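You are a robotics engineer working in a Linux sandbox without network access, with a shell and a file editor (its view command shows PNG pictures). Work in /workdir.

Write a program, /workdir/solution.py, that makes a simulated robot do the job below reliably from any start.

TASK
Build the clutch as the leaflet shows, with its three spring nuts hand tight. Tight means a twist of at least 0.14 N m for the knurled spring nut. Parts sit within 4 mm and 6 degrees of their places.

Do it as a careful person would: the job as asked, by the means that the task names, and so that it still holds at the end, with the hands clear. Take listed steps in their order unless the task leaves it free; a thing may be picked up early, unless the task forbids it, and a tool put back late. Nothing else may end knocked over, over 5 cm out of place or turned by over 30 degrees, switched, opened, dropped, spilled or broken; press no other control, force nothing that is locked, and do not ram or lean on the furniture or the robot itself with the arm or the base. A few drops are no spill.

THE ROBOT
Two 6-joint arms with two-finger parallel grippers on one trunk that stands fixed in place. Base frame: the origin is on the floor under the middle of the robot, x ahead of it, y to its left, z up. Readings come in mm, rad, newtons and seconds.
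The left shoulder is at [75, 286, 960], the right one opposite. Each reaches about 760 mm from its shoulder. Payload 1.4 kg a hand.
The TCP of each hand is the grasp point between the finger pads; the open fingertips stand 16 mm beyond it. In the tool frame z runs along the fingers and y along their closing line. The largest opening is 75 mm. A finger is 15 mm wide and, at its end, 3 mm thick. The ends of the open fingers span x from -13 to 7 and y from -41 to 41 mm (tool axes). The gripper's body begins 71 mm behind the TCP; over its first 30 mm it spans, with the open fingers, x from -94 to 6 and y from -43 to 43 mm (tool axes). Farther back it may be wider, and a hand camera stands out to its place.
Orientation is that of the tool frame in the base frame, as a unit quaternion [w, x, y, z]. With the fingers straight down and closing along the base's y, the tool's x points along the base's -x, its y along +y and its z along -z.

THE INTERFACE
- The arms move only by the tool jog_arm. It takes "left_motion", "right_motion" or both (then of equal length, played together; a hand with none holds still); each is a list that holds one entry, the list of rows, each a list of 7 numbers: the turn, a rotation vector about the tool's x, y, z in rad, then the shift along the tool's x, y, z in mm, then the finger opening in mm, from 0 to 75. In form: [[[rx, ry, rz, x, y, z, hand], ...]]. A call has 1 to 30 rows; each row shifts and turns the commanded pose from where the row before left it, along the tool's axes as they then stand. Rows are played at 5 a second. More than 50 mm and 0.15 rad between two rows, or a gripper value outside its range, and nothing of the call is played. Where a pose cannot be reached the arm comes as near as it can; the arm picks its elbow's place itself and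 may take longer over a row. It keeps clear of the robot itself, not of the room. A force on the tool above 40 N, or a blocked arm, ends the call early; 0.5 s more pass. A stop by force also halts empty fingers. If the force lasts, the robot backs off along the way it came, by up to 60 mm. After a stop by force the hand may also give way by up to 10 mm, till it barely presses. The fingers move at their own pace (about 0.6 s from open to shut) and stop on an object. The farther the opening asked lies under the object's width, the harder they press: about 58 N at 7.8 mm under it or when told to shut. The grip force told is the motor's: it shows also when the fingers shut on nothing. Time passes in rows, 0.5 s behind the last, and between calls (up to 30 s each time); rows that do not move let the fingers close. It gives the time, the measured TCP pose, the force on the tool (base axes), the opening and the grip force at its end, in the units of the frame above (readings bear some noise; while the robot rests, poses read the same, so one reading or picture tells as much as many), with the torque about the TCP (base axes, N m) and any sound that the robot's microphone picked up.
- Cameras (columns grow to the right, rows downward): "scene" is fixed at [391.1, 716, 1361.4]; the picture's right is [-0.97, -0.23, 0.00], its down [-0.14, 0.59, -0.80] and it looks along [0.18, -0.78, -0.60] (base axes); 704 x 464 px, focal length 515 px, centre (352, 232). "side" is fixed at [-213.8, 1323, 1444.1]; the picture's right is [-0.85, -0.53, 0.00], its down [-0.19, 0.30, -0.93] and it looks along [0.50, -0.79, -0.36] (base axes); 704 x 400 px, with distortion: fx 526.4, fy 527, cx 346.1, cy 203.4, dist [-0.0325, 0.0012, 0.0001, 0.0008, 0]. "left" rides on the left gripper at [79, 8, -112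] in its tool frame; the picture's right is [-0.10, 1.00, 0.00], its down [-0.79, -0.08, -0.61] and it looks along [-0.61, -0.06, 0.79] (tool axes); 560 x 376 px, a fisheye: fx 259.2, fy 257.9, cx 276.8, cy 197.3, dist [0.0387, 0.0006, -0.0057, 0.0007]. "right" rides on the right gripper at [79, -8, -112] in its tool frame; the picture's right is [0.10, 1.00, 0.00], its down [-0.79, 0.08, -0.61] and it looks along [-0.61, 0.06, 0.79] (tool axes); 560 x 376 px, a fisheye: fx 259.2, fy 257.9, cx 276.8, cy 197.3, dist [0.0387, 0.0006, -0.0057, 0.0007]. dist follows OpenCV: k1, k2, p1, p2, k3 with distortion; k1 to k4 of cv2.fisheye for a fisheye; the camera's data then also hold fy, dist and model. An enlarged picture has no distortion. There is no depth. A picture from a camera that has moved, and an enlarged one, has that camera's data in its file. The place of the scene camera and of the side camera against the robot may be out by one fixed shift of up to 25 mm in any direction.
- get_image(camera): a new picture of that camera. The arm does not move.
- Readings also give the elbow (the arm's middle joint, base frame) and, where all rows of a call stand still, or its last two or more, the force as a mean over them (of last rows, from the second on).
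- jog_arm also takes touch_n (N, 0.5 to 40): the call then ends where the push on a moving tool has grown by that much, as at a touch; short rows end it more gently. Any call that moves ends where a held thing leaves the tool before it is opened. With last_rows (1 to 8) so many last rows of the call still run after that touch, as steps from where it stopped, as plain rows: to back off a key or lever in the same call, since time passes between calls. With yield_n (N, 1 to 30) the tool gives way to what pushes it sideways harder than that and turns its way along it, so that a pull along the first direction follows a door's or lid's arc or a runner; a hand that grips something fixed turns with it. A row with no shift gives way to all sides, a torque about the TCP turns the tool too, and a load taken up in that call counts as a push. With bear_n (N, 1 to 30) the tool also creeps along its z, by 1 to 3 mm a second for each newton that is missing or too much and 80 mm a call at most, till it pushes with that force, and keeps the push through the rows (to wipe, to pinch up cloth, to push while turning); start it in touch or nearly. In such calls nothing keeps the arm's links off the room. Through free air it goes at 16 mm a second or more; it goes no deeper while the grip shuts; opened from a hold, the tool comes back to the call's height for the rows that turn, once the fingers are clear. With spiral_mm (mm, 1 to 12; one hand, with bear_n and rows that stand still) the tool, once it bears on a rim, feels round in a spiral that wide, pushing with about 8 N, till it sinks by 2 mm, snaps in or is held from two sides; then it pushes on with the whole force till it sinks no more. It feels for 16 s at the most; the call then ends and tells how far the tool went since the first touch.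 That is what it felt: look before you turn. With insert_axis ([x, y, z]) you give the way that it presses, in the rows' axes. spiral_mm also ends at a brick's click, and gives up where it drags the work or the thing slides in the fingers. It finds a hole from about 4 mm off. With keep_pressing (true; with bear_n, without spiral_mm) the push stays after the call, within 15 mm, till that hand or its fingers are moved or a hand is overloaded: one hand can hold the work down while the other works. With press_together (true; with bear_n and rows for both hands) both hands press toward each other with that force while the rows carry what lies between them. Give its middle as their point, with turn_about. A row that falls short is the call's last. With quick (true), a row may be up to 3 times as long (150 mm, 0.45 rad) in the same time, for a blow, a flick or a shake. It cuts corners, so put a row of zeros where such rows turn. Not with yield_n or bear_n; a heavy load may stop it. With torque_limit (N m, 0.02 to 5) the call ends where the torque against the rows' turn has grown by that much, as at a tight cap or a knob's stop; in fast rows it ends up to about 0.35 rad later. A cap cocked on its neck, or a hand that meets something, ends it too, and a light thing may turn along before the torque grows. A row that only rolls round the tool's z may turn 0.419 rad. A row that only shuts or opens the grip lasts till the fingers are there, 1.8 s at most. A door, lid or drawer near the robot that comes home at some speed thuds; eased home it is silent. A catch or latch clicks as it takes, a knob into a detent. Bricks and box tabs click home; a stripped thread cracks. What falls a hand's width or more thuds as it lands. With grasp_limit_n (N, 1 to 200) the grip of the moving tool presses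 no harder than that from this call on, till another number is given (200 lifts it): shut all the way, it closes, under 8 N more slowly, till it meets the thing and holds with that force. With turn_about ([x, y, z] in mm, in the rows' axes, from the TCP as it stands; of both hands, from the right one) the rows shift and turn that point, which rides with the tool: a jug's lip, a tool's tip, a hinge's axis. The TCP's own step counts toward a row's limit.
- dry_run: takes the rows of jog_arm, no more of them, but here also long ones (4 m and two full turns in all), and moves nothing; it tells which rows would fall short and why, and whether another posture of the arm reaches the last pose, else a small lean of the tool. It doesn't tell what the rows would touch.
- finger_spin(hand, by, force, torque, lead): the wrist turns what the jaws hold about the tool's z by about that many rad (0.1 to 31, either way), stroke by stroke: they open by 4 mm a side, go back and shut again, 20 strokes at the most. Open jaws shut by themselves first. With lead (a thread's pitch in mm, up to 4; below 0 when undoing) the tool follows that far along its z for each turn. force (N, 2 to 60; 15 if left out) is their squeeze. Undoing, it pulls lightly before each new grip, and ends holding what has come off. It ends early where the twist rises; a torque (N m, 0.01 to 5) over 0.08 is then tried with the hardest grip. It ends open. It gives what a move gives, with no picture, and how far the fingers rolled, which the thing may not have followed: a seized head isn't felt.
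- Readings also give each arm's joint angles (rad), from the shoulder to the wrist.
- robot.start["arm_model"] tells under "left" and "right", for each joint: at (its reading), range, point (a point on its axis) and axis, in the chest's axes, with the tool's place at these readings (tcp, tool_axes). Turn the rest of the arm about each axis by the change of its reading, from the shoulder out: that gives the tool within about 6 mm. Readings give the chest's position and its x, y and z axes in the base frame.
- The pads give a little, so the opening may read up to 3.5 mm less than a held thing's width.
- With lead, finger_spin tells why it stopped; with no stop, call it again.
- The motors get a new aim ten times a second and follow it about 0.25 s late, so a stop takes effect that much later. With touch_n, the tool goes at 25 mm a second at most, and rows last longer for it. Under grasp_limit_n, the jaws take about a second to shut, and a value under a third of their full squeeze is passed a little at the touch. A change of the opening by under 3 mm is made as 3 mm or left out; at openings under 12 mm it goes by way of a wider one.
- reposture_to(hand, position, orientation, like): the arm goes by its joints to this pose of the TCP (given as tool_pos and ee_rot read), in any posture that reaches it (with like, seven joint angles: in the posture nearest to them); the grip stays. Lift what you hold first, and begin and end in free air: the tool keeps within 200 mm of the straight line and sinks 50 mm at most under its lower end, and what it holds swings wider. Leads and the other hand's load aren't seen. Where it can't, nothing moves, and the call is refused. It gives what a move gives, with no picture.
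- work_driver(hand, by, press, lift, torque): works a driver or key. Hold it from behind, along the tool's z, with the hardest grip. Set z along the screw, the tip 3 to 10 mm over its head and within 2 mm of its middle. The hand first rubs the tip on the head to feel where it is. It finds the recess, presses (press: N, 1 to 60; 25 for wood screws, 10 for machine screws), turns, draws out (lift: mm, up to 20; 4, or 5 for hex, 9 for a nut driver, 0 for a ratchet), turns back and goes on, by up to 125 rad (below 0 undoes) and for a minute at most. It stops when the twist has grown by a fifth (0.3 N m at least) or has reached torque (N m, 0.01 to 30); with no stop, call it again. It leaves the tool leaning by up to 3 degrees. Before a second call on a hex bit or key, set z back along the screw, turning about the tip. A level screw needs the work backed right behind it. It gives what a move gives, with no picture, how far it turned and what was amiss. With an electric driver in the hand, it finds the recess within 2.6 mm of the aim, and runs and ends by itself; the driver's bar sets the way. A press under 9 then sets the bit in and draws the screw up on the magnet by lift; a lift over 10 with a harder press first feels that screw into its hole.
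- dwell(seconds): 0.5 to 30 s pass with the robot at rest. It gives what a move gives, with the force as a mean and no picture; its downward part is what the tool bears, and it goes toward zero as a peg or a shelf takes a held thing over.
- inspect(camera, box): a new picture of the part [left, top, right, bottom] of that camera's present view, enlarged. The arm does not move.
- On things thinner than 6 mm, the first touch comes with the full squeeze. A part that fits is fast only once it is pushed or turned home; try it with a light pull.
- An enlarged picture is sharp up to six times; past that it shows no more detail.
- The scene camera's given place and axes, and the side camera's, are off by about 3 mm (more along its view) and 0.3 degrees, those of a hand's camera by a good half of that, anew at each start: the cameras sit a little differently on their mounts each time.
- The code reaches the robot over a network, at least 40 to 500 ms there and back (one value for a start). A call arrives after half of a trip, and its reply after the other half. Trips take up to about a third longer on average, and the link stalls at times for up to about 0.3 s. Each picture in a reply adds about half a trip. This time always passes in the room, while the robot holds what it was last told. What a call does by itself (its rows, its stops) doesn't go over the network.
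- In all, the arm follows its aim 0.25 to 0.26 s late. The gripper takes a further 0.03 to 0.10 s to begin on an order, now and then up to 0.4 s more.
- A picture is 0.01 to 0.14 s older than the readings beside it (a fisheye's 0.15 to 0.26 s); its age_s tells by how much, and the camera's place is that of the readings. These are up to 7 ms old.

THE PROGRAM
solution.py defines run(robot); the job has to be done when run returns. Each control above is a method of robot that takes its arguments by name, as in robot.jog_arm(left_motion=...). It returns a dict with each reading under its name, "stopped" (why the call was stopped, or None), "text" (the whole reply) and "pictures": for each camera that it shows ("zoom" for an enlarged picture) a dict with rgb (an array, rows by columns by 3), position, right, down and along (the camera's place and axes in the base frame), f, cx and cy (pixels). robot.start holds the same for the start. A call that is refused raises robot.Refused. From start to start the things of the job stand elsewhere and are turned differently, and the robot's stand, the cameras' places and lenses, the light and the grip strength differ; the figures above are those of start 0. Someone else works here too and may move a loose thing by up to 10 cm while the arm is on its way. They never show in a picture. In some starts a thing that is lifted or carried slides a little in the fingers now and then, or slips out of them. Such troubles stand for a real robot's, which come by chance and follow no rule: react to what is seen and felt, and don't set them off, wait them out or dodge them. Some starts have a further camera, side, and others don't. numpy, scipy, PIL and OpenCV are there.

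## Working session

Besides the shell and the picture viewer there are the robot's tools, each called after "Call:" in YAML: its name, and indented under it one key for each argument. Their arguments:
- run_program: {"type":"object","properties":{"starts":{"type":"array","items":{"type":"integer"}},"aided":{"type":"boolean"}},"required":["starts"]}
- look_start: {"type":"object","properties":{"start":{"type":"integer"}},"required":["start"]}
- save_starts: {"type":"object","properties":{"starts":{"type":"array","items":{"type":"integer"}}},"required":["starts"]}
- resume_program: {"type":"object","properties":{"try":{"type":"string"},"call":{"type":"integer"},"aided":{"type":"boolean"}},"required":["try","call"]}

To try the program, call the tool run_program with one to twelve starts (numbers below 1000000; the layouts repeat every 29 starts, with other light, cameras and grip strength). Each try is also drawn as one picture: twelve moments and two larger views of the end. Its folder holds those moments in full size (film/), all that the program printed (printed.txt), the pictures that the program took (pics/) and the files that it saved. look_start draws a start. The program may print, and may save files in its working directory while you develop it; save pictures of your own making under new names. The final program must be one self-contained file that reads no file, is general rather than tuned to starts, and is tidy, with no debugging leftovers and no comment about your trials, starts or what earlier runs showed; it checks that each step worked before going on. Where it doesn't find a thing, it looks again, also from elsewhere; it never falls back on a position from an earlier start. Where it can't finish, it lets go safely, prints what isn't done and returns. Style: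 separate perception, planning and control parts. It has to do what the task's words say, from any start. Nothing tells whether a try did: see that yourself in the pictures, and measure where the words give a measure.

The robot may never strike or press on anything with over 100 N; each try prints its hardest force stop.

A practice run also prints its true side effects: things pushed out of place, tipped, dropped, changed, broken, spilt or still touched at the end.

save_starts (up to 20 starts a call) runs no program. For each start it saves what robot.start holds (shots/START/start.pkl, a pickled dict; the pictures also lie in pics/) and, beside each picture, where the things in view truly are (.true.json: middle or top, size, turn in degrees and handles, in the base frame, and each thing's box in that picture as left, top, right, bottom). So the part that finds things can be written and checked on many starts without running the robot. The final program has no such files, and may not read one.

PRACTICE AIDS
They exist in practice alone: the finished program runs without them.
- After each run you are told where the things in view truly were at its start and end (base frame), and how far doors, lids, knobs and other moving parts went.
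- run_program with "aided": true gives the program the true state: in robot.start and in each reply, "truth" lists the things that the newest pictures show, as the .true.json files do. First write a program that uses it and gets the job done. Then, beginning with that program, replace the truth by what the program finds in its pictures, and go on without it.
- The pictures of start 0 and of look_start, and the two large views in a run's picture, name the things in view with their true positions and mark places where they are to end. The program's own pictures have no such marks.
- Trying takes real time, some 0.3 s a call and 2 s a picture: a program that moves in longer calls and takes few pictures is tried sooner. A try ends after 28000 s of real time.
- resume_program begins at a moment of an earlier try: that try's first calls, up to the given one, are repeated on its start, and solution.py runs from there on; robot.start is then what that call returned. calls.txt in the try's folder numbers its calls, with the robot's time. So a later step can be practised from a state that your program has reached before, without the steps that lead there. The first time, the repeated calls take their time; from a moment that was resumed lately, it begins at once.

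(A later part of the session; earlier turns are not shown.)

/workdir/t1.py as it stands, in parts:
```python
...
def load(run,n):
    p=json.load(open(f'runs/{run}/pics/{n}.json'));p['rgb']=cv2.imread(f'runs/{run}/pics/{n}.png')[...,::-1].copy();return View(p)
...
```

```bash
cd /workdir && cat src/f_plan.py
```

```text
from e_world import *


# ======================================================================================
# PLANNING 1: where to look from
# ======================================================================================
CLEAR_Z = TABLE_Z + 125.0
ARMS_APART = 165.0
ARM_STAND_X, ARM_STAND_Z = 180.0, 870.0


def tool_axes(azimuth, pitch):
    """Fingers that lean from straight down by pitch toward the azimuth, and close level."""
    return rot_z(azimuth) @ rot([0, -pitch, 0]) @ np.diag([-1.0, 1.0, -1.0])


def lowest(poses, points):
    """The height of the lowest of some points that ride with each pose."""
    return (poses[..., 2, :3] @ points.T).min(-1) + poses[..., 2, 3]


def apart(first, second):
    return float(np.linalg.norm(first[:, None] - second, axis=2).min())


def parking(kinematics):
    return frame([*(kinematics.base[:2] + [250, 0]), TABLE_Z + 250], tool_axes(0.0, 0.0))


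def elbow_room(arm, tools):
    """How far a hand at each of some poses stays from the other arm when that is parked."""
    other = arm.other.kinematics
    bones = np.einsum("...ij,kj->...ki", tools[..., :3, :3], arm.kinematics.bones) + tools[..., None, :3, 3]
    return cKDTree(other.skeleton(other.solve(parking(other))[0])).query(bones)[0].min(-1)


def sightline(bearing, elevation):
    return np.cos(elevation) * heading(bearing) + np.sin(elevation) * UP


def viewpoint(arm, target, radius, wished, distance, avoided=None):
    """A tool pose above the work whose camera sees a disc from near a wished direction and distance."""
    turns = np.array([tool_axes(arm.azimuth_of(target) + a, p)
                      for a in rad(np.arange(-100, 101, 10)) for p in rad(np.arange(-32, 41, 8))])
    least = max(np.arctan(radius / distance), rad(10))
    rays = unit([(-np.tan(least + more), np.tan(aside), 1.0) for more in rad([0, 6, 12]) for aside in rad([0, -18, 18])])
    turn, ray, factor = (a.ravel() for a in np.meshgrid(range(len(turns)), range(len(rays)), [1, 1.12, 1.25, 1.45]))
    R, ray = turns[turn], rays[ray]
    poses = frames(target - np.einsum("nij,nj->ni", R, arm.mount[:3, 3] + distance * factor[:, None] * ray), R)
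    q, margin = arm.postures(poses)
    cost = (np.arccos(np.clip(-np.einsum("nij,nj->ni", R, ray) @ wished, -1, 1)) + np.log(factor)
            + np.maximum(0.3 - margin, 0) + 0.2 * np.abs(ray[:, 1]) + 0.6 * np.abs(ray[:, 0] + 0.25)
            + 0.05 * np.abs(q[:, 5]) + 0.03 * np.abs(q - arm.q).max(1))
    usable = np.flatnonzero((margin > 0.12) & (lowest(poses, arm.outline) > CLEAR_Z) & (elbow_room(arm, poses) > ARMS_APART))
    for i in usable[np.argsort(cost[usable])]:
        if avoided is None or apart(arm.kinematics.skeleton(q[i]), avoided) > ARMS_APART:
            return poses[i]
    return None


# ======================================================================================
# PLANNING 2: how to hold a part, and how to get it from where it is to where it goes
# ======================================================================================
Grip = collections.namedtuple("Grip", "pose width cost grounded", defaults=(0.0, False))
Hold = collections.namedtuple("Hold", "cost tool part opening")
Move = collections.namedtuple("Move", "cost arm grip pick place")
NO_HOLD = Hold(np.inf, None, None, None)


def axis_grips(height, pad, width, pitches, azimuths=(0,)):
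    """Grips across the axis at a height, with a point of the pads (x, z) there."""
    turns = [tool_axes(rad(a), rad(p)) for a in azimuths for p in pitches]
    return [Grip(frame(height * UP - R @ [pad[0], 0.0, pad[1]], R), width) for R in turns]


def end_grips(shape):
    """Grips along the axis, for a part that lies with its side against something."""
    turns = [rot([side * np.pi / 2, 0, 0]) for side in (-1, 1)]
    return [Grip(frame(shape.height / 2 * UP - R @ [PAD[0], 0.0, depth], R), shape.height, cost)
            for R in turns for depth, cost in ((11.0, 1.5), (17.0, 2.0))]


def ring_grips(radius, width, thickness, azimuth=0.0):
    """Grips across a ring's width with the pads' contact centred on a radius.

    The fingertips bite below the ring or, failing that, slide in on the ground that it lies on."""
    grips = []
    outline = np.array([(FINGER_BACK, 0, FINGER_END), (FINGER_FRONT, 0, FINGER_END), (-26.0, 0, -10.8), (7.5, 0, -10.8)])
    for side, pitch, (bite, risk) in itertools.product((-1, 1), range(5, 61, 5), ((5.5, 0.0), (4.0, 0.6), (-0.5, 1.5))):
        ahead, _, up = (outline @ tool_axes(0.0, rad(pitch)).T).T
        level = up[0] + bite + thickness / 2
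        contact = (np.interp(level, up[:3], ahead[:3]) + np.interp(level, up[::3], ahead[::3])) / 2
        facing = azimuth + side * np.pi / 2
        position = polar(radius, azimuth, thickness / 2 - level) - contact * heading(facing)
        grips.append(Grip(frame(position, tool_axes(facing, rad(pitch))), width, risk, bite < 0))
    return grips


ANY_PITCH = range(-180, 180, 5)
GRIPS = {FRICTION: ring_grips(49.7, 13.5, 3.0, rad(22.5)),
         STEEL: ring_grips(49.2, 13.0, 2.0),
         PRESSURE: axis_grips(22.0, (2.5, 12.0), 15.5, range(0, 66, 5), range(0, 120, 10)),
         LIFTER: axis_grips(17.0, (2.0, 10.5), 15.5, ANY_PITCH),
         CUP: (axis_grips(21.3, (1.5, 9.0), 25.0, range(-115, 116, 5))
               + axis_grips(8.0, (2.5, 12.0), 21.0, range(120, 241, 5))),
         SPRING: axis_grips(25.0, (2.5, 12.0), 15.5, range(-90, 91, 5)),
         NUT: (axis_grips(9.0, (2.5, 12.0), 18.3, range(-90, 91, 5))
               + axis_grips(4.1, (2.5, 12.0), 18.3, range(95, 266, 5)))}
GRIPS.update({shape: GRIPS[shape] + end_grips(shape) for shape in LYING})
HIGHEST_DROP = {FRICTION: 34.0, STEEL: 32.0, LIFTER: 10.0, PRESSURE: 7.0, CUP: 15.0, SPRING: 14.0, NUT: 0.0}
NUT_OPENING = 28.0
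ROOMY, CRAMPED = 0.3, -0.9
SAFE_LEAN = {FRICTION: 14.0, STEEL: 14.0, CUP: 18.0, NUT: 30.0, SPRING: 7.0}


class Room:
    """What a hand has to keep clear of near a point."""

    def __init__(self, world, centre, but=None):
        near = [(shape, pose) for shape, pose in world.solids(but) if norm((pose[:3, 3] - centre)[:2]) < 220 + shape.radius]
        self.solids = [(shape, inv(pose), shape.bounds(pose)[:, 2].max(), shape.middle(pose)) for shape, pose in near]
        self.cloud = np.vstack([np.zeros((0, 3))] + [apply(pose, shape.cloud) for shape, pose in near])
        self.back = world.bench()[:, 0].max()

    def clearance(self, tool, opening):
        """The hand's least distance from anything, beyond the berths that its pieces want; 6 mm is plenty."""
        model = hand(round(opening))
        corners, berths = apply(tool, model.corners.reshape(-1, 3)), np.repeat(model.BERTHS, 8)
        low = corners[:, 2] - berths
        least = min(6.0, low.min() - TABLE_Z, self.back - corners[:, 0].max())
        for shape, back, top, middle in self.solids:
            near = (low < top + 6) & (np.linalg.norm(corners - middle, axis=1) < shape.radius + shape.height / 2 + 10)
            if near.any():
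                least = min(least, (shape.distance(apply(back, corners[near])) - berths[near]).min())
        if least < -1:
            return least
        points = apply(inv(tool), self.cloud[self.cloud[:, 2] > low.min() - 6])
        return min(least, model.clearance(points[(points[:, 2] < 22) & (np.abs(points[:, 1]) < 55)]))


def strain(arm, tools):
    """What tool poses cost an arm, which must also be able to rise from them; infinite if out of its reach."""
    corners = hand(30).corners.reshape(-1, 3)
    ahead, heights = (tools[..., i, :3] @ corners.T + tools[..., i, 3:] for i in (0, 2))
    bottom, off_stand = heights.min(-1), np.maximum(ahead - ARM_STAND_X, heights - ARM_STAND_Z).min(-1)
    q, margin = arm.postures(tools)
    raised = frames(tools[..., :3, 3] + np.maximum(CLEAR_Z + 20 - bottom, 0)[..., None] * UP, tools[..., :3, :3])
    margin = np.minimum(margin, arm.postures(raised)[1] + 0.03)
    pitch = np.arccos(np.clip(-tools[..., 2, 2], -1, 1))
    cost = 4 * np.maximum(0.25 - margin, 0) + 0.1 * np.abs(q[..., 5]) + 0.5 * np.maximum(pitch - rad(25), 0)
    cost = cost + 0.03 * np.maximum(30 - off_stand, 0)
    free = (bottom > TABLE_Z - 35) & (off_stand > 0) & (elbow_room(arm, raised) > ARMS_APART)
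    return np.where(free & (margin > 0.055), cost, np.inf)


class Site:
    """The ways for an arm to hold a shape at one pose, with each of some grips.

    The part may be let go up to a drop above the pose, or leaning. The hand also has to clear a sweep about the vertical."""

    def __init__(self, arm, room, shape, pose, grips, spares, drop=0.0, leans=(0.0,), sweep=()):
        self.room, self.grips, self.spares, self.drop, self.sweep, self.pivot = room, grips, spares, drop, sweep, pose[:3, 3]
        self.least = ROOMY
        held = np.array([grip.pose for grip in grips])[:, None]
        tools = np.concatenate([self.leaning(pose @ shape.turns @ held, rad(lean), shape.radius) for lean in leans], 1)
        self.tools, self.known = tools, {}
        self.costs = np.max([strain(arm, turned(np.eye(4), a * UP, self.pivot) @ tools) for a in (0.0, *sweep)], 0)
        self.costs += np.repeat(np.abs(leans) / (np.abs(leans).max() + 1e-9), len(shape.turns))

    def leaning(self, tools, angle, radius):
        """Tool poses turned about their closing line through the part's foot, which stays clear of the floor."""
        R = Rotation.from_rotvec(angle * tools[..., :3, 1].reshape(-1, 3)).as_matrix().reshape(tools.shape[:2] + (3, 3))
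        return frames(self.pivot + radius * abs(np.sin(angle)) * UP - R @ self.pivot, R) @ tools

    def shun(self, failed):
        """Make holds dearer that are like tool poses which failed, and rule them out after three failures."""
        alike = sum((np.linalg.norm((self.tools - tool)[..., :3, 3], axis=-1) < 12)
                    & (np.linalg.norm((self.tools - tool)[..., :3, :3], axis=(-2, -1)) < 0.45) for tool in failed)
        self.costs += np.where(alike < 3, 0.4 * alike, np.inf)

    def clearance(self, tool, opening, width):
        least = self.room.clearance(tool, opening)
        others = [turned(tool, a * UP, self.pivot) for a in self.sweep] + [shifted(tool, h * UP) for h in (8, 20)]
        for other, gap in [(tool, width)] + [(other, opening) for other in others]:
            least = min(least, self.room.clearance(other, gap)) if least > self.least else least
        return least

    def best(self, k):
        """The best hold with grip k."""
        if k not in self.known:
            grip, best, found = self.grips[k], NO_HOLD, 0
            for i in np.argsort(self.costs[k]):
                if self.costs[k, i] >= best.cost or found >= 6:
                    break
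                hold = min((self.fitted(grip, self.tools[k, i], self.costs[k, i], spare) for spare in self.spares),
                           key=lambda other: other.cost)
                best, found = min(best, hold, key=lambda other: other.cost), found + (hold is not NO_HOLD)
            self.known[k] = best
        return self.known[k]

    def fitted(self, grip, tool, cost, spare):
        """A hold at the height, up to the allowed drop, that best trades the drop against the hand's room."""
        best, rise, opening = NO_HOLD, 0.0, grip.width + spare
        while True:
            raised = shifted(tool, rise * UP)
            clear = self.clearance(raised, opening, grip.width)
            total = cost + 0.06 * rise + 0.35 * max(2.5 - clear, 0) + 0.08 * (max(self.spares) - spare)
            if clear > self.least and total < best.cost:
                best = Hold(total, raised, raised @ inv(grip.pose), opening)
            if clear > 2.3 or rise >= self.drop:
                return best
            rise = min(rise + max(2.0 - clear, 0.8), self.drop)


class Planner:
    def __init__(self, arms, world):
        self.arms, self.world = list(arms), world

    def pick_site(self, arm, thing, pose):
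        room = Room(self.world, pose[:3, 3], but=thing)
        site = Site(arm, room, thing.shape, pose, GRIPS[thing.shape], (13.0, 8.0))
        site.least = CRAMPED if thing.cramped and norm(thing.shape.middle(pose) - thing.middle) < 1 else ROOMY
        site.shun(thing.failed_picks)
        return site

    def seat_site(self, arm, thing, seat, grips):
        pose, shape = self.world.basket @ seat, thing.shape
        return Site(arm, Room(self.world, pose[:3, 3], but=thing), shape, pose, grips, (7.0,), HIGHEST_DROP[shape],
                    sweep=rad([-20.0, -40.0]) if shape is NUT else ())

    def rest_site(self, arm, thing, pose, grips):
        lean = SAFE_LEAN.get(thing.shape, 0.0) * (tilt_of(pose) < 0.1)
        return Site(arm, Room(self.world, pose[:3, 3], but=thing), thing.shape, pose, grips, (8.0,), 3.0,
                    lean * np.array([0, -0.5, 0.5, -1, 1]) if lean else (0.0,))

    @staticmethod
    def link(arm, source, target):
        """The best move between two sites, or None."""
        own = np.array([grip.cost for grip in source.grips])
        bounds, best, found = own + source.costs.min(1) + target.costs.min(1), None, 0
        for k in np.argsort(bounds):
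            if bounds[k] >= (best.cost if best else np.inf) or found >= 8:
                break
            if source.best(k) is not NO_HOLD and target.best(k) is not NO_HOLD:
                cost, found = own[k] + source.best(k).cost + target.best(k).cost, found + 1
                if not best or cost < best.cost:
                    best = Move(cost, arm, source.grips[k], source.best(k), target.best(k))
        return best

    def picks(self, thing, pose):
        sites = [(arm, self.pick_site(arm, thing, way)) for arm in self.arms for way in thing.shape.ways_up(pose)]
        return [(arm, site) for arm, site in sites if np.isfinite(site.costs).any()]

    def cheapest(self, picks, target):
        """The best move from any of some pick sites to the site that a function gives for an arm."""
        targets = {arm: target(arm) for arm in {arm for arm, _ in picks}}
        moves = (self.link(arm, site, targets[arm]) for arm, site in picks)
        return min(filter(None, moves), key=lambda move: move.cost, default=None)

    def to_seat(self, thing, picks, seat):
        return self.cheapest(picks, lambda arm: self.seat_site(arm, thing, seat, GRIPS[thing.shape]))

    def to_rest(self, thing, picks, pose):
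        return self.cheapest(picks, lambda arm: self.rest_site(arm, thing, pose, GRIPS[thing.shape]))

    def free_spots(self, thing):
        """Places to put a thing down: a plate on free rails, a small part on flat ground near either arm or both."""
        world, others = self.world, self.world.solids(but=thing)
        if thing.shape in PLATES:
            return sorted(world.rests(but=thing), key=lambda rest: norm(rest - thing.middle))
        trays = [(shape, pose) for shape, pose in others if isinstance(shape, Tray)]
        grid = list(itertools.product(range(-165, 126, 12), range(-165, 166, 12), [0]))
        points = np.vstack([apply(pose, grid) for _, pose in trays])
        points[:, 2] = world.floor(points)
        cloud = np.vstack([apply(pose, shape.cloud) for shape, pose in others])
        room = cKDTree(cloud[:, :2]).query(points[:, :2])[0]
        points, room = points[(room > 19) & (points[:, 2] < TRAY_Z + 1)], room[(room > 19) & (points[:, 2] < TRAY_Z + 1)]
        reach = np.array([np.linalg.norm((points - arm.kinematics.base)[:, :2], axis=1) for arm in self.arms])
        own = np.argmin([norm((thing.middle - arm.kinematics.base)[:2]) for arm in self.arms])
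        spots = []
        for cost, count in ((np.abs(reach[own] - 400), 3), (reach.max(0), 2), (np.abs(reach[1 - own] - 400), 1)):
            cost = cost - 3 * np.minimum(room, 35)
            for _ in range(count):
                spots.append(points[cost.argmin()])
                cost = cost + 1000 * (np.linalg.norm(points - spots[-1], axis=1) < 45)
        return spots

    def standing(self, thing):
        return [frame(spot) for spot in self.free_spots(thing)]

    def lying(self, thing):
        """Poses in which a small part would lie on the free spots, the ones across the arms' reach first."""
        shape, poses = thing.shape, []
        asides = rad([90, -90, 60, -60, 120, -120, 30, -30, 150, -150, 0, 180])
        for aside, spot in itertools.product(asides, self.free_spots(thing)[:2]):
            arm = min(self.arms, key=lambda arm: norm((spot - arm.kinematics.base)[:2]))
            pose = frame(R=rot_z(arm.azimuth_of(spot) + aside) @ rot([0, rad(LYING[shape]), 0]))
            poses.append(shifted(pose, spot - [*shape.middle(pose)[:2], lowest(pose, shape.cloud)]))
        return poses

    def next_move(self, thing, seat):
        """The move that seats a thing, or else one that puts it down in a better way; and that resting pose.

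        Without a seat, any free spot will do."""
        picks = self.picks(thing, thing.pose)
        direct = None if seat is None else self.to_seat(thing, picks, seat)
        if direct or not picks:
            return direct, None
        handy = [pose for pose in self.standing(thing)
                 if seat is None or self.to_seat(thing, self.picks(thing, pose), seat)]
        for pose in handy:
            move = self.to_rest(thing, picks, pose)
            if move:
                return move, pose
        fallback = None, None
        for pose in self.lying(thing) if thing.shape in LYING else []:
            move = self.to_rest(thing, picks, pose)
            if move:
                later = self.picks(thing, pose)
                if any(self.to_rest(thing, later, upright) for upright in handy[:3]):
                    return move, pose
                fallback = fallback if fallback[0] else (move, pose)
        return fallback

    def placing(self, arm, thing, width, seat=None, rest=None):
        """The best hold for letting go of the held thing at a seat or a resting pose.

        As the thing sits in the hand a little off the plan, this may use up the plan's reserves."""
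        grips = [Grip(inv(self.world.estimator.local("part")), width)]
        site = self.seat_site(arm, thing, seat, grips) if rest is None else self.rest_site(arm, thing, rest, grips)
        site.least, site.drop = CRAMPED, 1.25 * site.drop
        return None if site.best(0) is NO_HOLD else site.best(0)

    def dumping(self, arm, thing, lean):
        """A free spot, and the tool pose that brings whatever the hand holds down to the ground there."""
        held = thing.shape.middle(self.world.estimator.local("part"))
        for spot, pitch in itertools.product(self.free_spots(thing), rad([15, 30, 45, 0])):
            R = rot(lean * heading(arm.azimuth_of(spot))) @ tool_axes(arm.azimuth_of(spot), pitch)
            tool = frame(spot - [*(R @ held)[:2], lowest(frame(R=R), arm.outline) - 2.0], R)
            if np.isfinite(strain(arm, tool)) and Room(self.world, spot, but=thing).clearance(tool, arm.gap + 15) > 0:
                return spot, tool
        return None, None

    def seat(self, shape):
        """Where the next part of a shape goes, in the basket's frame; a nut is first set on its stud's end."""
        built = self.world.built
        stack = FLOOR + sum(other.height for other, _ in built if other in (FRICTION, STEEL))
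        if shape in PLATES or shape is LIFTER:
            return frame((FLOOR if shape is LIFTER else stack) * UP)
        plate = next(pose for other, pose in built if other is PRESSURE)
        done = [pose[:2, 3] for other, pose in built if other is shape]
        stud = next(stud for stud in STUDS if all(norm(place - stud[:2]) > 10 for place in done))
        guides = [pose[:3, 3] for other, pose in built if other is CUP] if shape is SPRING else apply(plate, STUDS)
        guide = min(guides, key=lambda point: norm((point - stud)[:2]))
        share, height = {CUP: (0.6, CUP_SEAT), SPRING: (1.0, CUP_SEAT + 1.5), NUT: (0.0, NUT_START)}[shape]
        return frame([*(stud + share * (guide - stud))[:2], height])

    def strokes(self, nut, berth, widest=rad(90)):
        """The arm, its grip at the start of a clockwise stroke and the angle of the stroke that turns a nut best."""
        pose = frame([*nut.pose[:2, 3], TABLE_Z + NUT_SEAT])
        room, step, best = Room(self.world, pose[:3, 3], but=nut), rad(5), (-np.inf, None, None, 0.0)
        for arm, pitch in itertools.product(self.arms, range(5, 71, 5)):
            azimuths = deg(arm.azimuth_of(pose[:3, 3])) + np.arange(70, -71, -5)
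            grips = np.array([grip.pose for grip in axis_grips(10.5, (1.5, 10.0), 18.3, [pitch], azimuths)])
            costs, run = strain(arm, pose @ grips), []
            for i in range(len(grips)):
                free = costs[i] < 1.1 and room.clearance(pose @ grips[i], NUT_OPENING) > berth
                run = (run + [i])[-int(widest / step) - 1:] if free else []
                worth = step * len(run) - 0.5 * costs[run].max(initial=0.0)
                if len(run) > 4 + berth and worth > best[0]:
                    best = worth, arm, grips[run[0]], step * (len(run) - 1)
        return best[1] and best[1:]
```

```bash
cd /workdir && sed -n 1,330p src/b_shapes.py
```

```text
from a_geom import *


# ======================================================================================
# PART MODELS: edges to look for and solids that hide them; z is up from the underside
# ======================================================================================
TABLE_Z = 740.0
TRAY_Z, RAIL_Z = TABLE_Z + 9.0, TABLE_Z + 18.0
FLOOR, HUB_TOP, WALL_TOP, BOSS_TOP, STUD_TOP = 42.0, 63.7, 65.7, 55.2, 91.5
PRESSURE_TOP, CUP_SEAT, NUT_START, NUT_SEAT = 68.85, 48.5, 88.2, 82.0
STUD_CIRCLE = 24.0
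STUD_ANGLES = rad(np.array([90.0, 210.0, 330.0]))


def polar(r, a, z=0.0):
    return np.array([r * np.cos(a), r * np.sin(a), z])


STUDS = np.array([polar(STUD_CIRCLE, a) for a in STUD_ANGLES])


class Shape:
    """Crease edges (point, tangent, two face normals), upright cylinders, and solid tubes and boxes.

    It looks the same after a turn by its period about z; a round shape has the period 0."""

    def __init__(self, name, height, radius, period=0.0):
        self.name, self.height, self.radius, self.period = name, height, radius, period
        self.creases = np.zeros((0, 4, 3))
        self.coarse = np.zeros(0, bool)
        self.cylinders, self.solids, self.boxes, self.false_turns = [], [], [], []

    def crease(self, points, tangent, first, second, coarse=True):
        rows = np.stack([np.broadcast_to(v, points.shape) for v in (points, tangent, first, second)], 1)
        self.creases = np.vstack([self.creases, rows])
        self.coarse = np.r_[self.coarse, np.full(len(rows), coarse)]

    def line(self, a, b, first, second, n, coarse=True):
        a, b = np.asarray(a, float), np.asarray(b, float)
        self.crease(a + (b - a) * ((np.arange(n) + 0.5) / n)[:, None], unit(b - a), first, second, coarse)

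    def arc(self, r, z, outward, upward, n, span=(0.0, 2 * np.pi), centre=(0.0, 0.0, 0.0)):
        a = span[0] + (span[1] - span[0]) * (np.arange(n) + 0.5) / n
        radial = np.c_[np.cos(a), np.sin(a), 0 * a]
        self.crease(radial * r + z * UP + centre, np.cross(UP, radial), radial * outward, UP * upward)

    def teeth(self, count, radii, widths, phase, z, outward):
        pitch = 2 * np.pi / count
        outline = [(radii[0], -widths[0] / 2), (radii[1], -widths[1] / 2), (radii[1], widths[1] / 2),
                   (radii[0], widths[0] / 2), (radii[0], 1 - widths[0] / 2)]
        for i in range(count):
            corners = [polar(r, phase + (i + part) * pitch, z) for r, part in outline]
            for a, b in zip(corners, corners[1:]):
                self.line(a, b, outward * np.cross(unit(b - a), UP), UP, 1, coarse=False)

    def cylinder(self, r, z0, z1, n, centre=(0.0, 0.0, 0.0)):
        self.cylinders.append((np.asarray(centre), r, z0 + (z1 - z0) * (np.arange(n) + 0.5) / n))

    def solid(self, r0, r1, z0, z1, centre=(0.0, 0.0, 0.0), keep=None):
        self.solids.append((np.asarray(centre), r0, r1, z0, z1, keep))

    def box(self, centre, half_x, half_y, z0, z1, spacing):
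        middle, half = np.array([*centre, (z0 + z1) / 2]), np.array([half_x, half_y, (z1 - z0) / 2])
        self.boxes.append((middle, half))
        corners = middle + half * [(1, -1, 1), (1, 1, 1), (-1, 1, 1), (-1, -1, 1)]
        for a, b in zip(corners, np.roll(corners, -1, 0)):
            self.line(a, b, np.cross(unit(b - a), UP), UP, int(np.ceil(norm(b - a) / spacing)))

    def edges(self, eye):
        """Points, tangents and the coarse flag of the edges that face an eye in the shape's frame."""
        toward = unit(eye - self.creases[:, 0])
        facing = np.einsum("nk,nfk->nf", toward, self.creases[:, 2:]).max(1) > 0.08
        points, tangents, coarse = [self.creases[facing, 0]], [self.creases[facing, 1]], [self.coarse[facing]]
        for centre, r, heights in self.cylinders:
            away = (eye - centre)[:2]
            if norm(away) > 1.5 * r:
                for side in (-1, 1):
                    a = np.arctan2(away[1], away[0]) + side * np.arccos(r / norm(away))
                    points.append(centre + polar(r, a) + heights[:, None] * UP)
                    tangents.append(np.tile(UP, (len(heights), 1)))
                    coarse.append(np.ones(len(heights), bool))
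        return np.vstack(points), np.vstack(tangents), np.concatenate(coarse)

    def contains(self, points, margin=0.0):
        """Which points lie in the solids, grown by a margin."""
        inside = np.zeros(points.shape[:-1], bool)
        near = (points[..., 2] > -margin) & (points[..., 2] < self.height + margin)
        near &= np.hypot(points[..., 0], points[..., 1]) < self.radius + margin
        points = points[near]
        hit = np.zeros(len(points), bool)
        for centre, r0, r1, z0, z1, keep in self.solids:
            r = np.hypot(points[:, 0] - centre[0], points[:, 1] - centre[1])
            k = (points[:, 2] > z0 - margin) & (points[:, 2] < z1 + margin) & (r < r1 + margin)
            if r0:
                k &= r > r0 - margin
            if keep:
                k[k] = keep(points[k], margin)
            hit |= k
        for middle, half in self.boxes:
            hit |= (np.abs(points - middle) < half + margin).all(1)
        inside[near] = hit
        return inside

    def distance(self, points):
        """How far points lie outside the solids; slots, small holes and the room under a plate count as filled."""
        out = np.full(len(points), np.inf)
        for centre, r0, r1, z0, z1, _ in self.solids:
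            r = np.hypot(points[:, 0] - centre[0], points[:, 1] - centre[1])
            aside = np.maximum(r - r1, r0 - r) if r0 > 20 else r - r1
            below = z0 - points[:, 2] if r1 < 20 else -np.inf
            out = np.minimum(out, np.maximum(aside, np.maximum(points[:, 2] - z1, below)))
        for middle, half in self.boxes:
            out = np.minimum(out, (np.abs(points - middle) - half).max(1))
        return out

    def cloud(self):
        """Points on the rims and sides of the solids."""
        points = []
        for centre, r0, r1, z0, z1, _ in self.solids:
            levels = np.linspace(z1, z0, 2 + int((z1 - z0) / 4)) if r1 < 20 else [z1] if z0 else [z1, z0]
            for r, z in itertools.product([r0, r1] if r0 > 20 else [r1], levels):
                a = np.linspace(0, 2 * np.pi, 5 + int(1.6 * r), endpoint=False)
                points.append(centre + np.c_[r * np.cos(a), r * np.sin(a), z + 0 * a])
        for middle, half in self.boxes:
            corners = middle + half * [(1, -1, 1), (1, 1, 1), (-1, 1, 1), (-1, -1, 1)]
            for a, b in zip(corners, np.roll(corners, -1, 0)):
                points.append(np.linspace(a, b, int(norm(b - a) / 4) + 1, endpoint=False))
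        return np.vstack(points)

    def pieces(self):
        """Sets of points whose convex hulls make up the boxes and solids."""
        pieces = [middle + half * list(itertools.product((-1, 1), repeat=3)) for middle, half in self.boxes]
        angles = np.arange(25) * np.pi / 12
        for centre, r0, r1, z0, z1, _ in self.solids:
            hollow = r0 > 20
            for span in zip(angles, angles[1:]) if hollow else [angles]:
                pieces.append(centre + [polar(r, a, z) for r in (r0 * hollow, r1) for a in span for z in (z0, z1)])
        return pieces

    def turns(self):
        """The turns about z that leave the shape as it is, in steps of 10 degrees for a round one."""
        return np.array([frame(R=rot_z(a)) for a in np.arange(0, 2 * np.pi - 1e-6, self.period or rad(10))])

    def ways_up(self, pose):
        """The poses, either end up, that are the same as this one."""
        return [pose]

    def lookalikes(self, pose):
        """Nearby poses that a fit could mistake for this one."""
        return [pose @ frame(R=rot_z(a)) for a in self.false_turns]

    def rivals(self, pose):
        """Poses that cannot be told from this one in a poor view."""
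        return [pose @ frame(R=rot_z(self.period * k / 6)) for k in range(1, 6) if self.period]

    def flipped(self, pose):
        return pose @ turned(np.eye(4), [np.pi, 0, 0], self.height / 2 * UP)

    def untwisted(self, pose, like):
        """A pose of a round shape, with the spin about its axis taken from another pose."""
        return pose if self.period else frame(pose[:3, 3], rot(swing(like[:3, 2], pose[:3, 2])) @ like[:3, :3])

    def middle(self, pose):
        return apply(pose, [0.0, 0.0, self.height / 2])

    def bounds(self, pose):
        """Points on the two end rims of the cylinder that holds the shape."""
        return apply(pose, [polar(self.radius, a, z) for a in np.arange(16) * np.pi / 8 for z in (0.0, self.height)])

    def hides(self, points, eye):
        """Which points (in the shape's frame) it hides from an eye."""
        rays = unit(eye - points)
        middle = np.array([0.0, 0.0, self.height / 2]) - points
        along = (middle * rays).sum(1)
        half = self.radius ** 2 + self.height ** 2 / 4 - (middle * middle).sum(1) + along ** 2
        crossing = np.flatnonzero((half > 0) & (along + np.sqrt(np.abs(half)) > 1))
        hidden = np.zeros(len(points), bool)
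        if len(crossing):
            half, along = np.sqrt(half[crossing]), along[crossing]
            first, last = np.maximum(along - half, 0.7), along + half
            steps = np.linspace(0, 1, 70 if self.radius > 30 else 30) ** 1.4
            t = first[:, None] + (last - first)[:, None] * steps
            hidden[crossing] = self.contains(points[crossing, None] + rays[crossing, None] * t[..., None], -0.25).any(1)
        return hidden


def on_sector(count, half_width, wanted):
    """A test for points within (or outside) evenly spaced radial strips."""
    def keep(points, margin):
        aside = np.abs(wrap(np.arctan2(points[:, 1], points[:, 0]), 2 * np.pi / count)) * 60.0
        return aside < half_width + margin if wanted else aside > half_width - margin
    return keep


def basket_shape():
    s = Shape("clutch basket", STUD_TOP, 114.0, 2 * np.pi)
    s.box((0, 0), 80, 80, 0, 13, 4.4)
    s.teeth(54, (67.17, 71.8), (0.6, 0.4), rad(1.667), 35.8, 1)
    slot = 7.755 / 60
    for i in range(8):
        span = (i * np.pi / 4 + slot, (i + 1) * np.pi / 4 - slot)
        s.arc(62.35, WALL_TOP, 1, 1, 12, span)
        s.arc(58.58, WALL_TOP, -1, 1, 12, span)
        for a, side in zip(span, (-1, 1)):
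            face = side * np.cross(UP, heading(a))
            s.line(polar(62.35, a, FLOOR), polar(62.35, a, WALL_TOP), heading(a), face, 8)
            s.line(polar(58.58, a, FLOOR), polar(58.58, a, WALL_TOP), -heading(a), face, 8)
            s.line(polar(58.58, a, WALL_TOP), polar(62.35, a, WALL_TOP), face, UP, 2)
    s.teeth(30, (39.86, 41.25), (0.7, 0.29), 0.0, HUB_TOP, 1)
    s.arc(36.5, HUB_TOP, -1, 1, 70)
    s.arc(36.5, FLOOR, -1, 1, 50)
    s.arc(8.95, BOSS_TOP, 1, 1, 24)
    s.arc(4.31, BOSS_TOP, -1, 1, 16)
    s.arc(8.95, FLOOR, 1, 1, 24)
    s.cylinder(8.95, FLOOR, BOSS_TOP, 5)
    for stud in STUDS * 1.004:
        s.cylinder(2.7, FLOOR, 79.0, 12, stud)
        s.cylinder(3.0, 79.0, STUD_TOP - 1, 8, stud)
        s.arc(2.1, STUD_TOP, 1, 1, 8, centre=stud)
        s.solid(0, 2.9, FLOOR, STUD_TOP - 0.3, stud)
    s.solid(0, 69.5, 27, 35.8)
    s.solid(0, 62.35, 13, FLOOR)
    s.solid(58.58, 62.35, FLOOR, WALL_TOP, keep=on_sector(8, 7.755, False))
    s.solid(36.5, 40.2, FLOOR, HUB_TOP)
    s.solid(4.31, 8.95, FLOOR, BOSS_TOP)
    return s


def friction_shape():
    inner, outer, tip, half = 43.1, 56.95, 62.5, 6.34
    s = Shape("friction plate", 3.0, 63.0, rad(45))
    s.arc(inner, 2.5, -1, 1, 60)
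    tab = np.arcsin(half / outer)
    for i in range(8):
        R = rot_z(i * np.pi / 4)
        s.arc(outer, 2.5, 1, 1, 8, (i * np.pi / 4 + tab, (i + 1) * np.pi / 4 - tab))
        s.line(R @ [tip, -half, 2.5], R @ [tip, half, 2.5], R[:, 0], UP, 4)
        for side in (-1, 1):
            s.line(R @ [outer, side * half, 2.5], R @ [tip, side * half, 2.5], side * R[:, 1], UP, 3)
    for i in range(24):
        a = (i + 0.5) * np.pi / 12
        s.arc(55.9, 3.0, 0, 1, 2, (a - 0.111, a + 0.111))
        for side in (-1, 1):
            s.line(polar(44.2, a + side * 0.111, 3), polar(55.9, a + side * 0.111, 3), UP, UP, 3)
    s.false_turns = rad([15, -15])
    s.solid(inner, outer, 0, 2.7)
    s.solid(outer - 1, tip, 0, 2.7, keep=on_sector(8, half, True))
    return s


def steel_shape():
    s = Shape("steel plate", 2.0, 56.0, rad(12))
    s.arc(56.0, 2.0, 1, 1, 120)
    s.teeth(30, (42.78, 41.2), (0.71, 0.37), rad(6.0), 2.0, -1)
    s.coarse |= np.abs((s.creases[:, 1] * unit(s.creases[:, 0])).sum(1)) < 0.3
    s.solid(42.8, 56, 0, 2)
    return s


PLATE_TOP, KNOB_TOP, KNOB_RADIUS = 13.85, 24.8, 7.62


def pressure_shape():
    s = Shape("pressure plate", KNOB_TOP, 56.0, rad(120))
    s.false_turns = rad([12, -12, 24, -24])
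    s.arc(56.1, PLATE_TOP, 1, 1, 100)
    s.arc(56.1, 0.0, 1, -1, 70)
    s.cylinder(56.1, 0.0, PLATE_TOP, 4)
    for hole in STUDS:
        s.arc(11.33, PLATE_TOP, -1, 1, 30, centre=hole)
        s.arc(11.33, PLATE_TOP - 3, -1, -1, 20, centre=hole)
    for i in range(6):
        a, b = rad(30 + 60 * i), rad(90 + 60 * i)
        face = heading((a + b) / 2)
        s.line(polar(KNOB_RADIUS, a, KNOB_TOP), polar(KNOB_RADIUS, b, KNOB_TOP), face, UP, 3)
        s.line(polar(KNOB_RADIUS, a, PLATE_TOP), polar(KNOB_RADIUS, b, PLATE_TOP), face, face, 3)
        s.line(polar(KNOB_RADIUS, a, PLATE_TOP), polar(KNOB_RADIUS, a, KNOB_TOP), face, heading(a - np.pi / 6), 3)
    s.solid(0, 56, PLATE_TOP - 3, PLATE_TOP,
            keep=lambda p, margin: np.linalg.norm(p[:, None, :2] - STUDS[:, :2], axis=2).min(1) > 11.13 - margin)
    s.solid(43, 55.9, 0, PLATE_TOP - 3)
    s.solid(0, 6.5, PLATE_TOP, KNOB_TOP)
    return s


def turned_shape(name, profile, solids):
    """A round part from its outline (r, z), which runs from the underside outward, up and inward again."""
    profile = np.array(profile, float)
    s = Shape(name, profile[:, 1].max(), profile[:, 0].max())
    for before, (r, z), after in zip(np.roll(profile, 1, 0), profile, np.roll(profile, -1, 0)):
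        if r > 0:
            a = np.linspace(0, 2 * np.pi, 36 if r > 6 else 18, endpoint=False)
            radial = np.c_[np.cos(a), np.sin(a), 0 * a]
            faces = [radial * dz - UP * dr for dr, dz in unit([(r, z) - before, after - (r, z)])]
            s.crease(radial * r + z * UP, np.cross(UP, radial), *faces)
            if after[0] == r and after[1] > z:
                s.cylinder(r, z, after[1], 10 if after[1] > z + 3 else 2)
    for solid in solids:
        s.solid(*solid)
    return s


def lifter_shape():
    stem, head, neck, top, tip, bevel = 3.8, 8.0, 13.3, 20.6, 1.0, 0.8
    return turned_shape("clutch lifter", [(0, 0), (stem - tip, 0), (stem, tip), (stem, neck), (head, neck),
                                          (head, top - bevel), (head - bevel, top), (0, top)],
                        [(0, stem, 0.6, neck), (0, head, neck, top - 0.6)])


def cup_shape():
    body, flange, neck, top, bore, hole, bevel = 10.52, 12.5, 20.5, 22.05, 9.37, 4.17, 0.45
    return turned_shape("spring cup", [(hole, 0), (body - bevel, 0), (body, bevel), (body, neck), (flange, neck),
                                       (flange, top), (bore, top), (bore - 0.5, 1.5), (hole, 1.5)],
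                        [(bore, body, 0.3, top), (bore, flange, neck, top), (hole, body, 0.3, 1.5)])


def nut_shape():
    rim, collar, neck, top, hole, sink, bevel, ribs = 9.4, 9.05, 1.53, 13.1, 3.28, 3.77, 0.49, 9.45
    s = turned_shape("knurled spring nut", [(sink, 0), (collar - bevel, 0), (collar, bevel), (collar, neck),
                                            (rim, neck), (rim, top), (hole, top), (hole, 0.4)],
                     [(hole, collar, 0.3, top), (hole, rim, neck, top)])
    s.cylinders = []
    s.cylinder(ribs, neck, top, 10)
    return s


class Spring(Shape):
    """A right-handed coil whose end turns lie flatter; seen from near its axis it looks like a tube."""
```

```bash
cd /workdir && cat tmp/fitpic.py; ls runs | tail -60 | tr '\n' ' '; ls runs/035_start1470/pics | head -30 | tr '\n' ' '; cat tmp/lift.py; df -h /workdir | tail -1
```

```text
import sys; sys.path.insert(0,'/workdir'); sys.path.insert(0,'/workdir/src')
from j_job import *
def view(p):
    d=json.load(open(p+'_zoom.json'));d['rgb']=cv2.imread(p+'_zoom.png')[...,::-1].copy();return View('x',d)
def fitb(v,B,bl=()):
    best=None
    for a in (0,8,-8):
        g=turned(B,rad(a)*UP);f=locate(v,BASKET,g,spread(15,6),[(PRESSURE,g@frame(55.7*UP))]*0,[g])
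        f=locate(v,BASKET,f.pose,spread(3,3),[(PRESSURE,f.pose@frame(55.7*UP))])
        if best is None or f.quality>best.quality:best=f
    return best
if __name__=='__main__':
  for run,B,ns in(('035_start2056',frame([566,-2,740],rot_z(rad(-90))),(384,402,391,396,403,406,411)),('035_start1470',frame([595,60,740],rot_z(rad(-81))),(412,430,416,424,431,434,439))):
    for n in ns:
        v=view(f'runs/{run}/pics/{n}');f=fitb(v,B)
        g=f.pose@frame(58*UP);p=max((locate(v,PRESSURE,g,spread([3,3,6],[2,2,10]),[(BASKET,f.pose)],[turned(g,rad(a)*UP)]) for a in(0,7,-7,14,-14)),key=lambda f:f.quality)
        print(run[-4:],n,np.round(v.eye),'%.2f'%f.quality,fpose(f.pose),'| plate %.2f'%p.quality,fpose(inv(f.pose)@p.pose))
029_start120 029_start125 029_start129 029_start130 029_start133 029_start136 029_start141 029_start144 029_start906 029_start907 030_start232 030_start233 030_start236 030_start241 031_start910 031_start911 031_start912 031_start913 031_start914 031_start915 031_start916 031_start917 032_start293 032_start297 032_start298 032_start302 032_start305 032_start306 032_start308 032_start311 032_start312 032_start314 032_start316 032_start317 033_start1452 033_start1455 033_start1456 033_start1460 033_start1461 033_start1463 033_start1464 033_start1467 033_start1469 033_start1470 033_start1473 033_start1475 034_start1470 034_start1478 035_start1470 035_start2031 035_start2032 035_start2033 035_start2034 035_start2044 035_start2047 035_start2049 035_start2051 035_start2055 035_start2056 035_start2057 000_left.json 000_left.png 000_right.json 000_right.png 000_scene.json 000_scene.png 000_side.json 000_side.png 001_zoom.json 001_zoom.png 002_zoom.json 002_zoom.png 003_scene.json 003_scene.png 004_zoom.json 004_zoom.png 008_zoom.json 008_zoom.png 010_zoom.json 010_zoom.png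 013_zoom.json 013_zoom.png 015_zoom.json 015_zoom.png 016_zoom.json 016_zoom.png 018_zoom.json 018_zoom.png 019_zoom.json 019_zoom.png import sys; sys.path.insert(0,'/workdir/tmp')
from plantest import *
for s in range(29):
    rig,w,pl=setup(s,1)
    for S,seat in seats()[:5]:
        c=[t for t in w.loose if t.shape is S]
        if c: w.loose.remove(c[0])
        w.built.append((S,seat))
    t=[t for t in w.loose if t.shape is LIFTER][0];seat=seats()[5][1]
    m,rest=pl.next_move(t,seat)
    out=[]
    for arm in pl.arms:
        st=pl.seat_site(arm,t,seat,GRIPS[LIFTER]);pk=pl.pick_site(arm,t,t.pose)
        ok=[p for k,p in enumerate(ANY_PITCH) if st.best(k) is not NO_HOLD];ok2=[p for k,p in enumerate(ANY_PITCH) if pk.best(k) is not NO_HOLD]
        out.append('%s seat %s pick %s'%(arm.name[0],ok and (min(ok),max(ok)),ok2 and (min(ok2),max(ok2))))
    print(s,np.round(w.basket[:2,3]),np.round(t.pose[:2,3]),m and brief(m),rest is not None,' | '.join(out),flush=True)
/dev/vda        252G   19G   63G  23% /
```

```bash
cd /workdir && cat tr.py | head -30; ls shots | wc -l; ls shots/0/pics; python3 - <<'E'
import json
d=json.load(open('shots/20/pics/000_scene.true.json'))
print(type(d), (d[:2] if isinstance(d,list) else list(d.items())[:2]))
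E
ls -d runs/0{25,26,29,30,31,32,33,34,35}_*/pics/004_zoom.png 2>/dev/null | wc -l; cat src/d_arm.py | sed -n 120,276p
```

```text
import json,glob,pickle,numpy as np
def things(s):
    out=[]
    for c in ['scene','side','right','left']:
        try: t=json.load(open(f'/workdir/shots/{s}/pics/000_{c}.true.json'))['things']
        except FileNotFoundError: continue
        for x in t:
            if not any(o['name']==x['name'] and np.allclose(o['centre'],x['centre'],atol=1.5) for o in out): out.append(x)
    return out
if __name__=='__main__':
  for s in range(32):
    t=things(s); d=pickle.load(open(f'shots/{s}/start.pkl','rb'))
    ab={'clutch basket':'B','friction plate':'F','steel plate':'S','clutch lifter':'L','pressure plate':'P','spring cup':'c','clutch spring':'s','knurled spring nut':'n'}
    t.sort(key=lambda x:'BFSPLcsn'.find(ab.get(x['name'],'?')))
    print(s,list(d['pictures']),d['chest position'],' '.join(f"{ab.get(x['name'],x['name'])}({x['centre'][0]:.0f},{x['centre'][1]:.0f},{x['centre'][2]:.0f}|{x['yaw']:.0f}"+(f" T{x['tilt']}" if x['tilt'] else '')+")" for x in t))
40
000_left.json
000_left.png
000_left.true.json
000_right.json
000_right.png
000_right.true.json
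000_scene.json
000_scene.png
000_scene.true.json
000_side.json
000_side.png
000_side.true.json
<class 'dict'> [('time_s', 0.0), ('things', [{'name': 'clutch basket', 'centre': [595.0, 60.0, 786.0], 'size': [160.0, 160.0, 92.0], 'yaw': -81.0, 'tilt': 0, 'foot_top_z': [740.0, 831.0], 'box': [241, 218, 342, 299]}, {'name': 'friction plate', 'centre': [470.0, 240.0, 760.0], 'size': [125.0, 125.0, 3.0], 'yaw': -90.0, 'tilt': 0, 'foot_top_z': [758.0, 761.0], 'box': [345, 279, 408, 328]}, {'name': 'steel plate', 'centre': [470.0, 390.0, 759.0], 'size': [112.0, 112.0, 2.0], 'yaw': -90.0, 'tilt': 0, 'foot_top_z': [758.0, 760.0], 'box': [374, 339, 438, 392]}, {'name': 'friction plate', 'centre': [620.0, 390.0, 760.0], 'size': [125.0, 125.0, 3.0], 'yaw': -90.0, 'tilt': 0, 'foot_top_z': [758.0, 761.0], 'box': [287, 357, 360, 419]}, {'name': 'steel plate', 'centre': [620.0, 240.0, 759.0], 'size': [112.0, 112.0, 2.0], 'yaw': -90.0, 'tilt': 0, 'foot_top_z': [758.0, 760.0], 'box': [271, 299, 331, 347]}, {'name': 'friction plate', 'centre': [620.0, -140.0, 760.0], 'size': [125.0, 125.0, 3.0], 'yaw': -90.0, 'tilt': 0, 'foot_top_z': [758.0, 761.0], 'box': [230, 182, 285, 217]}, {'name': 'clutch lifter', 'centre': [443.0, -303.0, 759.0], 'size': [16.0, 16.0, 20.0], 'yaw': 59.0, 'tilt': 0, 'foot_top_z': [749.0, 769.0], 'box': [310, 141, 316, 150]}, {'name': 'pressure plate', 'centre': [625.0, -316.0, 770.0], 'size': [112.0, 112.0, 25.0], 'yaw': -165.0, 'tilt': 0, 'foot_top_z': [758.0, 783.0], 'box': [217, 139, 264, 170]}, {'name': 'spring cup', 'centre': [444.0, -43.0, 751.0], 'size': [26.0, 25.0, 22.0], 'yaw': -179.0, 'tilt': 83, 'foot_top_z': [732.0, 770.0], 'box': [339, 206, 351, 220]}, {'name': 'clutch spring', 'centre': [376.0, -219.0, 748.0], 'size': [16.0, 16.0, 32.0], 'yaw': -88.0, 'tilt':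 90, 'foot_top_z': [737.0, 758.0], 'box': [342, 159, 355, 168]}, {'name': 'spring cup', 'centre': [489.0, -192.0, 760.0], 'size': [26.0, 25.0, 22.0], 'yaw': 43.0, 'tilt': 0, 'foot_top_z': [749.0, 771.0], 'box': [302, 168, 312, 181]}, {'name': 'clutch spring', 'centre': [516.0, -306.0, 765.0], 'size': [16.0, 16.0, 32.0], 'yaw': 31.0, 'tilt': 0, 'foot_top_z': [749.0, 781.0], 'box': [281, 142, 288, 156]}, {'name': 'spring cup', 'centre': [510.0, -235.0, 760.0], 'size': [26.0, 25.0, 22.0], 'yaw': -90.0, 'tilt': 0, 'foot_top_z': [749.0, 771.0], 'box': [289, 159, 299, 172]}, {'name': 'clutch spring', 'centre': [468.0, -249.0, 765.0], 'size': [16.0, 16.0, 32.0], 'yaw': 22.0, 'tilt': 0, 'foot_top_z': [749.0, 781.0], 'box': [306, 151, 313, 165]}, {'name': 'knurled spring nut', 'centre': [503.0, -59.0, 749.0], 'size': [19.0, 18.0, 13.0], 'yaw': -180.0, 'tilt': 21, 'foot_top_z': [740.0, 759.0], 'box': [313, 209, 322, 219]}, {'name': 'knurled spring nut', 'centre': [430.0, -175.0, 755.0], 'size': [19.0, 18.0, 13.0], 'yaw': -90.0, 'tilt': 0, 'foot_top_z': [749.0, 762.0], 'box': [329, 171, 337, 180]}])]
50

    def tool(self, x, q, read):
        if self.posture is None or (self.posture[0] != q).any():
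            nominal, J = self.kinematics.jacobian(q)
            weight_arm = nominal[:3, :3] @ [-44.0, 0.0, -120.0]
            self.posture = q.copy(), inv(nominal), (J[2] + weight_arm[1] * J[3] - weight_arm[0] * J[4]) / 300.0
        _, back, load = self.posture
        bent = q + x[self.JOINT] + x[self.PLAY] + x[self.SAG] * load + x[self.GAIN] * (q - self.TYPICAL)
        T = self.kinematics.forward(bent) @ back @ read @ nudged(np.eye(4), x[self.TOOL])
        T = shifted(turned(T, x[self.BASE][3:], self.kinematics.base), self.shift(x, read))
        return nudged(T, x[self.LOCAL])


class Estimator:
    """A Kalman filter over the errors of the arms and cameras, and the poses of the fixtures and of one part."""

    FIXED_SIGMA = np.r_[[14.0] * 3, rad([0.35] * 3)]
    THINGS = (BASKET.name, PLATE_TRAY.name, PARTS_TRAY.name, "part")

    def __init__(self, kinematics):
        self.errors = {name: ArmErrors(k) for name, k in kinematics.items()}
        sigmas = {"left": ArmErrors.SIGMA, "right": ArmErrors.SIGMA, "scene": self.FIXED_SIGMA,
                  "side": self.FIXED_SIGMA, **{thing: np.ones(6) for thing in self.THINGS}}
        ends = np.cumsum([len(s) for s in sigmas.values()])
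        self.index = {name: np.arange(end - len(s), end) for (name, s), end in zip(sigmas.items(), ends)}
        self.x = np.zeros(ends[-1])
        self.P = np.diag(np.concatenate(list(sigmas.values())) ** 2)
        self.reference = {thing: np.eye(4) for thing in self.THINGS}
        self.holder = None

    def state(self, name, x=None):
        return (self.x if x is None else x)[self.index[name]]

    def tool(self, name, q, read, x=None):
        return self.errors[name].tool(self.state(name, x), q, read)

    def mount(self, name, nominal, x=None):
        return nudged(nominal, self.state(name, x)[ArmErrors.MOUNT])

    def camera(self, view, x=None):
        if view.camera in self.errors:
            return self.tool(view.camera, view.q, view.read_tool, x) @ self.mount(view.camera, view.mount, x)
        return nudged(view.read_pose, self.state(view.camera, x))

    def local(self, thing, x=None):
        """A thing's pose in the room or, for a held part, in the tool's frame."""
        return nudged(self.reference[thing], self.state(thing, x))

    def pose(self, thing, x=None):
        if thing == "part" and self.holder:
            return self.tool(self.holder.name, self.holder.q, self.holder.read, x) @ self.local(thing, x)
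        return self.local(thing, x)

    def sources(self, thing):
        return {thing, self.holder.name} if thing == "part" and self.holder else {thing}

    def jacobian(self, function, names):
        """How a pose that depends on the named groups of states moves and turns with them."""
        H, here = np.zeros((6, len(self.x))), function(self.x)
        for i in np.concatenate([self.index[name] for name in names]):
            x = self.x.copy()
            x[i] += 1e-5
            H[:, i] = small_offset(function(x), here) * 1e5
        return H

    def sighting(self, view, expected, names):
        """How the pose at which a thing shows in a view changes with the states."""
        held_still = self.camera(view)
        return self.jacobian(lambda x: held_still @ inv(self.camera(view, x)) @ expected(x), {view.camera, *names})

    def doubt(self, view, thing):
        """The covariance of the pose at which a tracked thing, or a thing at a given pose, will show in a view."""
        if isinstance(thing, str):
            H = self.sighting(view, lambda x: self.pose(thing, x), self.sources(thing))
        else:
            H = self.sighting(view, lambda x: thing, ())
        return H @ self.P @ H.T

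    def track(self, thing, pose, covariance):
        index = self.index[thing]
        self.reference[thing], self.x[index] = pose, 0.0
        self.P[index] = self.P[:, index] = 0.0
        self.loosen(thing, covariance)
        if thing == "part":
            self.holder = None

    def loosen(self, thing, covariance):
        self.P[np.ix_(self.index[thing], self.index[thing])] += covariance

    def distrust(self, camera):
        """Put a surprise down to an error of a hand's pose that holds only around its present posture."""
        if camera in self.errors:
            index = self.index[camera][ArmErrors.LOCAL]
            self.P[np.ix_(index, index)] += spread(3.0, 0.5)

    def hand_over(self, arm):
        """From now on the part rides with an arm, or (None) stays where it is."""
        index, names = self.index["part"], self.sources("part") | ({arm.name} if arm else set())

        def anew(x):
            pose = self.pose("part", x)
            return inv(self.tool(arm.name, arm.q, arm.read, x)) @ pose if arm else pose
        F = np.eye(len(self.x))
        F[index] = self.jacobian(anew, names)
        self.reference["part"], self.holder = anew(self.x), arm
        self.x[index] = 0.0
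        self.P = F @ self.P @ F.T

    def travelled(self, name, distance, joint_travel):
        """An arm's local error fades as it moves, and the play in a joint shifts as that joint turns."""
        sigma = self.errors[name].wander(self.state(name))
        for group, kept in ((ArmErrors.LOCAL, np.full(6, np.exp(-distance / 150.0))),
                            (ArmErrors.PLAY, np.exp(-np.abs(joint_travel) / rad(0.25)))):
            index = self.index[name][group]
            self.x[index] *= kept
            self.P[index] *= kept[:, None]
            self.P[:, index] *= kept
            self.P[index, index] += (1 - kept ** 2) * sigma[group] ** 2

    def absorb(self, view, fit, expected, names, slack, gate=np.inf):
        """Learn from a fit that should have had the expected pose, unless it is too far off; view and fit follow."""
        spread_of_fit = np.linalg.inv(fit.information + np.diag([1e-3] * 3 + [3.0] * 3))
        relative = inv(view.pose) @ fit.pose
        pull = np.clip(spread_of_fit @ fit.pull, *np.outer([-1, 1], [5, 5, 5, 0.1, 0.1, 0.1]))
        start = self.x.copy()
        for _ in range(2):
            H = self.sighting(view, expected, names)
            innovation = offset(self.camera(view) @ relative, expected(self.x)) + pull + H @ (self.x - start)
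            weight = np.linalg.inv(H @ self.P @ H.T + spread_of_fit + slack)
            self.last_surprise = innovation @ weight @ innovation  # DEV
            if innovation @ weight @ innovation > gate:
                self.x = start
                return False
            gain = self.P @ H.T @ weight
            self.x = start + gain @ innovation
            if np.abs(innovation[:3]).max() < 3 and np.abs(innovation[3:]).max() < 0.015:
                break
        self.P = self.P - gain @ H @ self.P
        self.P = (self.P + self.P.T) / 2
        view.pose = self.camera(view)
        fit.pose = view.pose @ relative
        return True

    def see(self, view, thing, shape, fit, gate=np.inf):
        """Learn from a fit of a tracked thing. A small thing tells little about its distance and its lean."""
        sight = fit.pose[:3, 3] - view.eye
        blur = max(0.08, 0.35 / view.scale_at(fit.pose[:3, 3])) / min(shape.radius, 70.0)
        slack = spread(0.1, deg(blur))
        slack[:3, :3] += max(blur, 0.02 * (shape.radius < 30)) ** 2 * np.outer(sight, sight)
        if shape is SPRING:
            slack += spread([0, 0, 1.5], [0, 0, 20], fit.pose[:3, :3])
        if not shape.period:
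            self.reference[thing] = self.reference[thing] @ frame(R=rot_z(yaw_of(inv(self.pose(thing)) @ fit.pose)))
        return self.absorb(view, fit, lambda x: self.pose(thing, x), self.sources(thing), slack, gate)

    def see_fingers(self, view, fit):
        self.absorb(view, fit, lambda x: self.tool(view.camera, view.q, view.read_tool, x), (), spread(0.1, 0.1))
```

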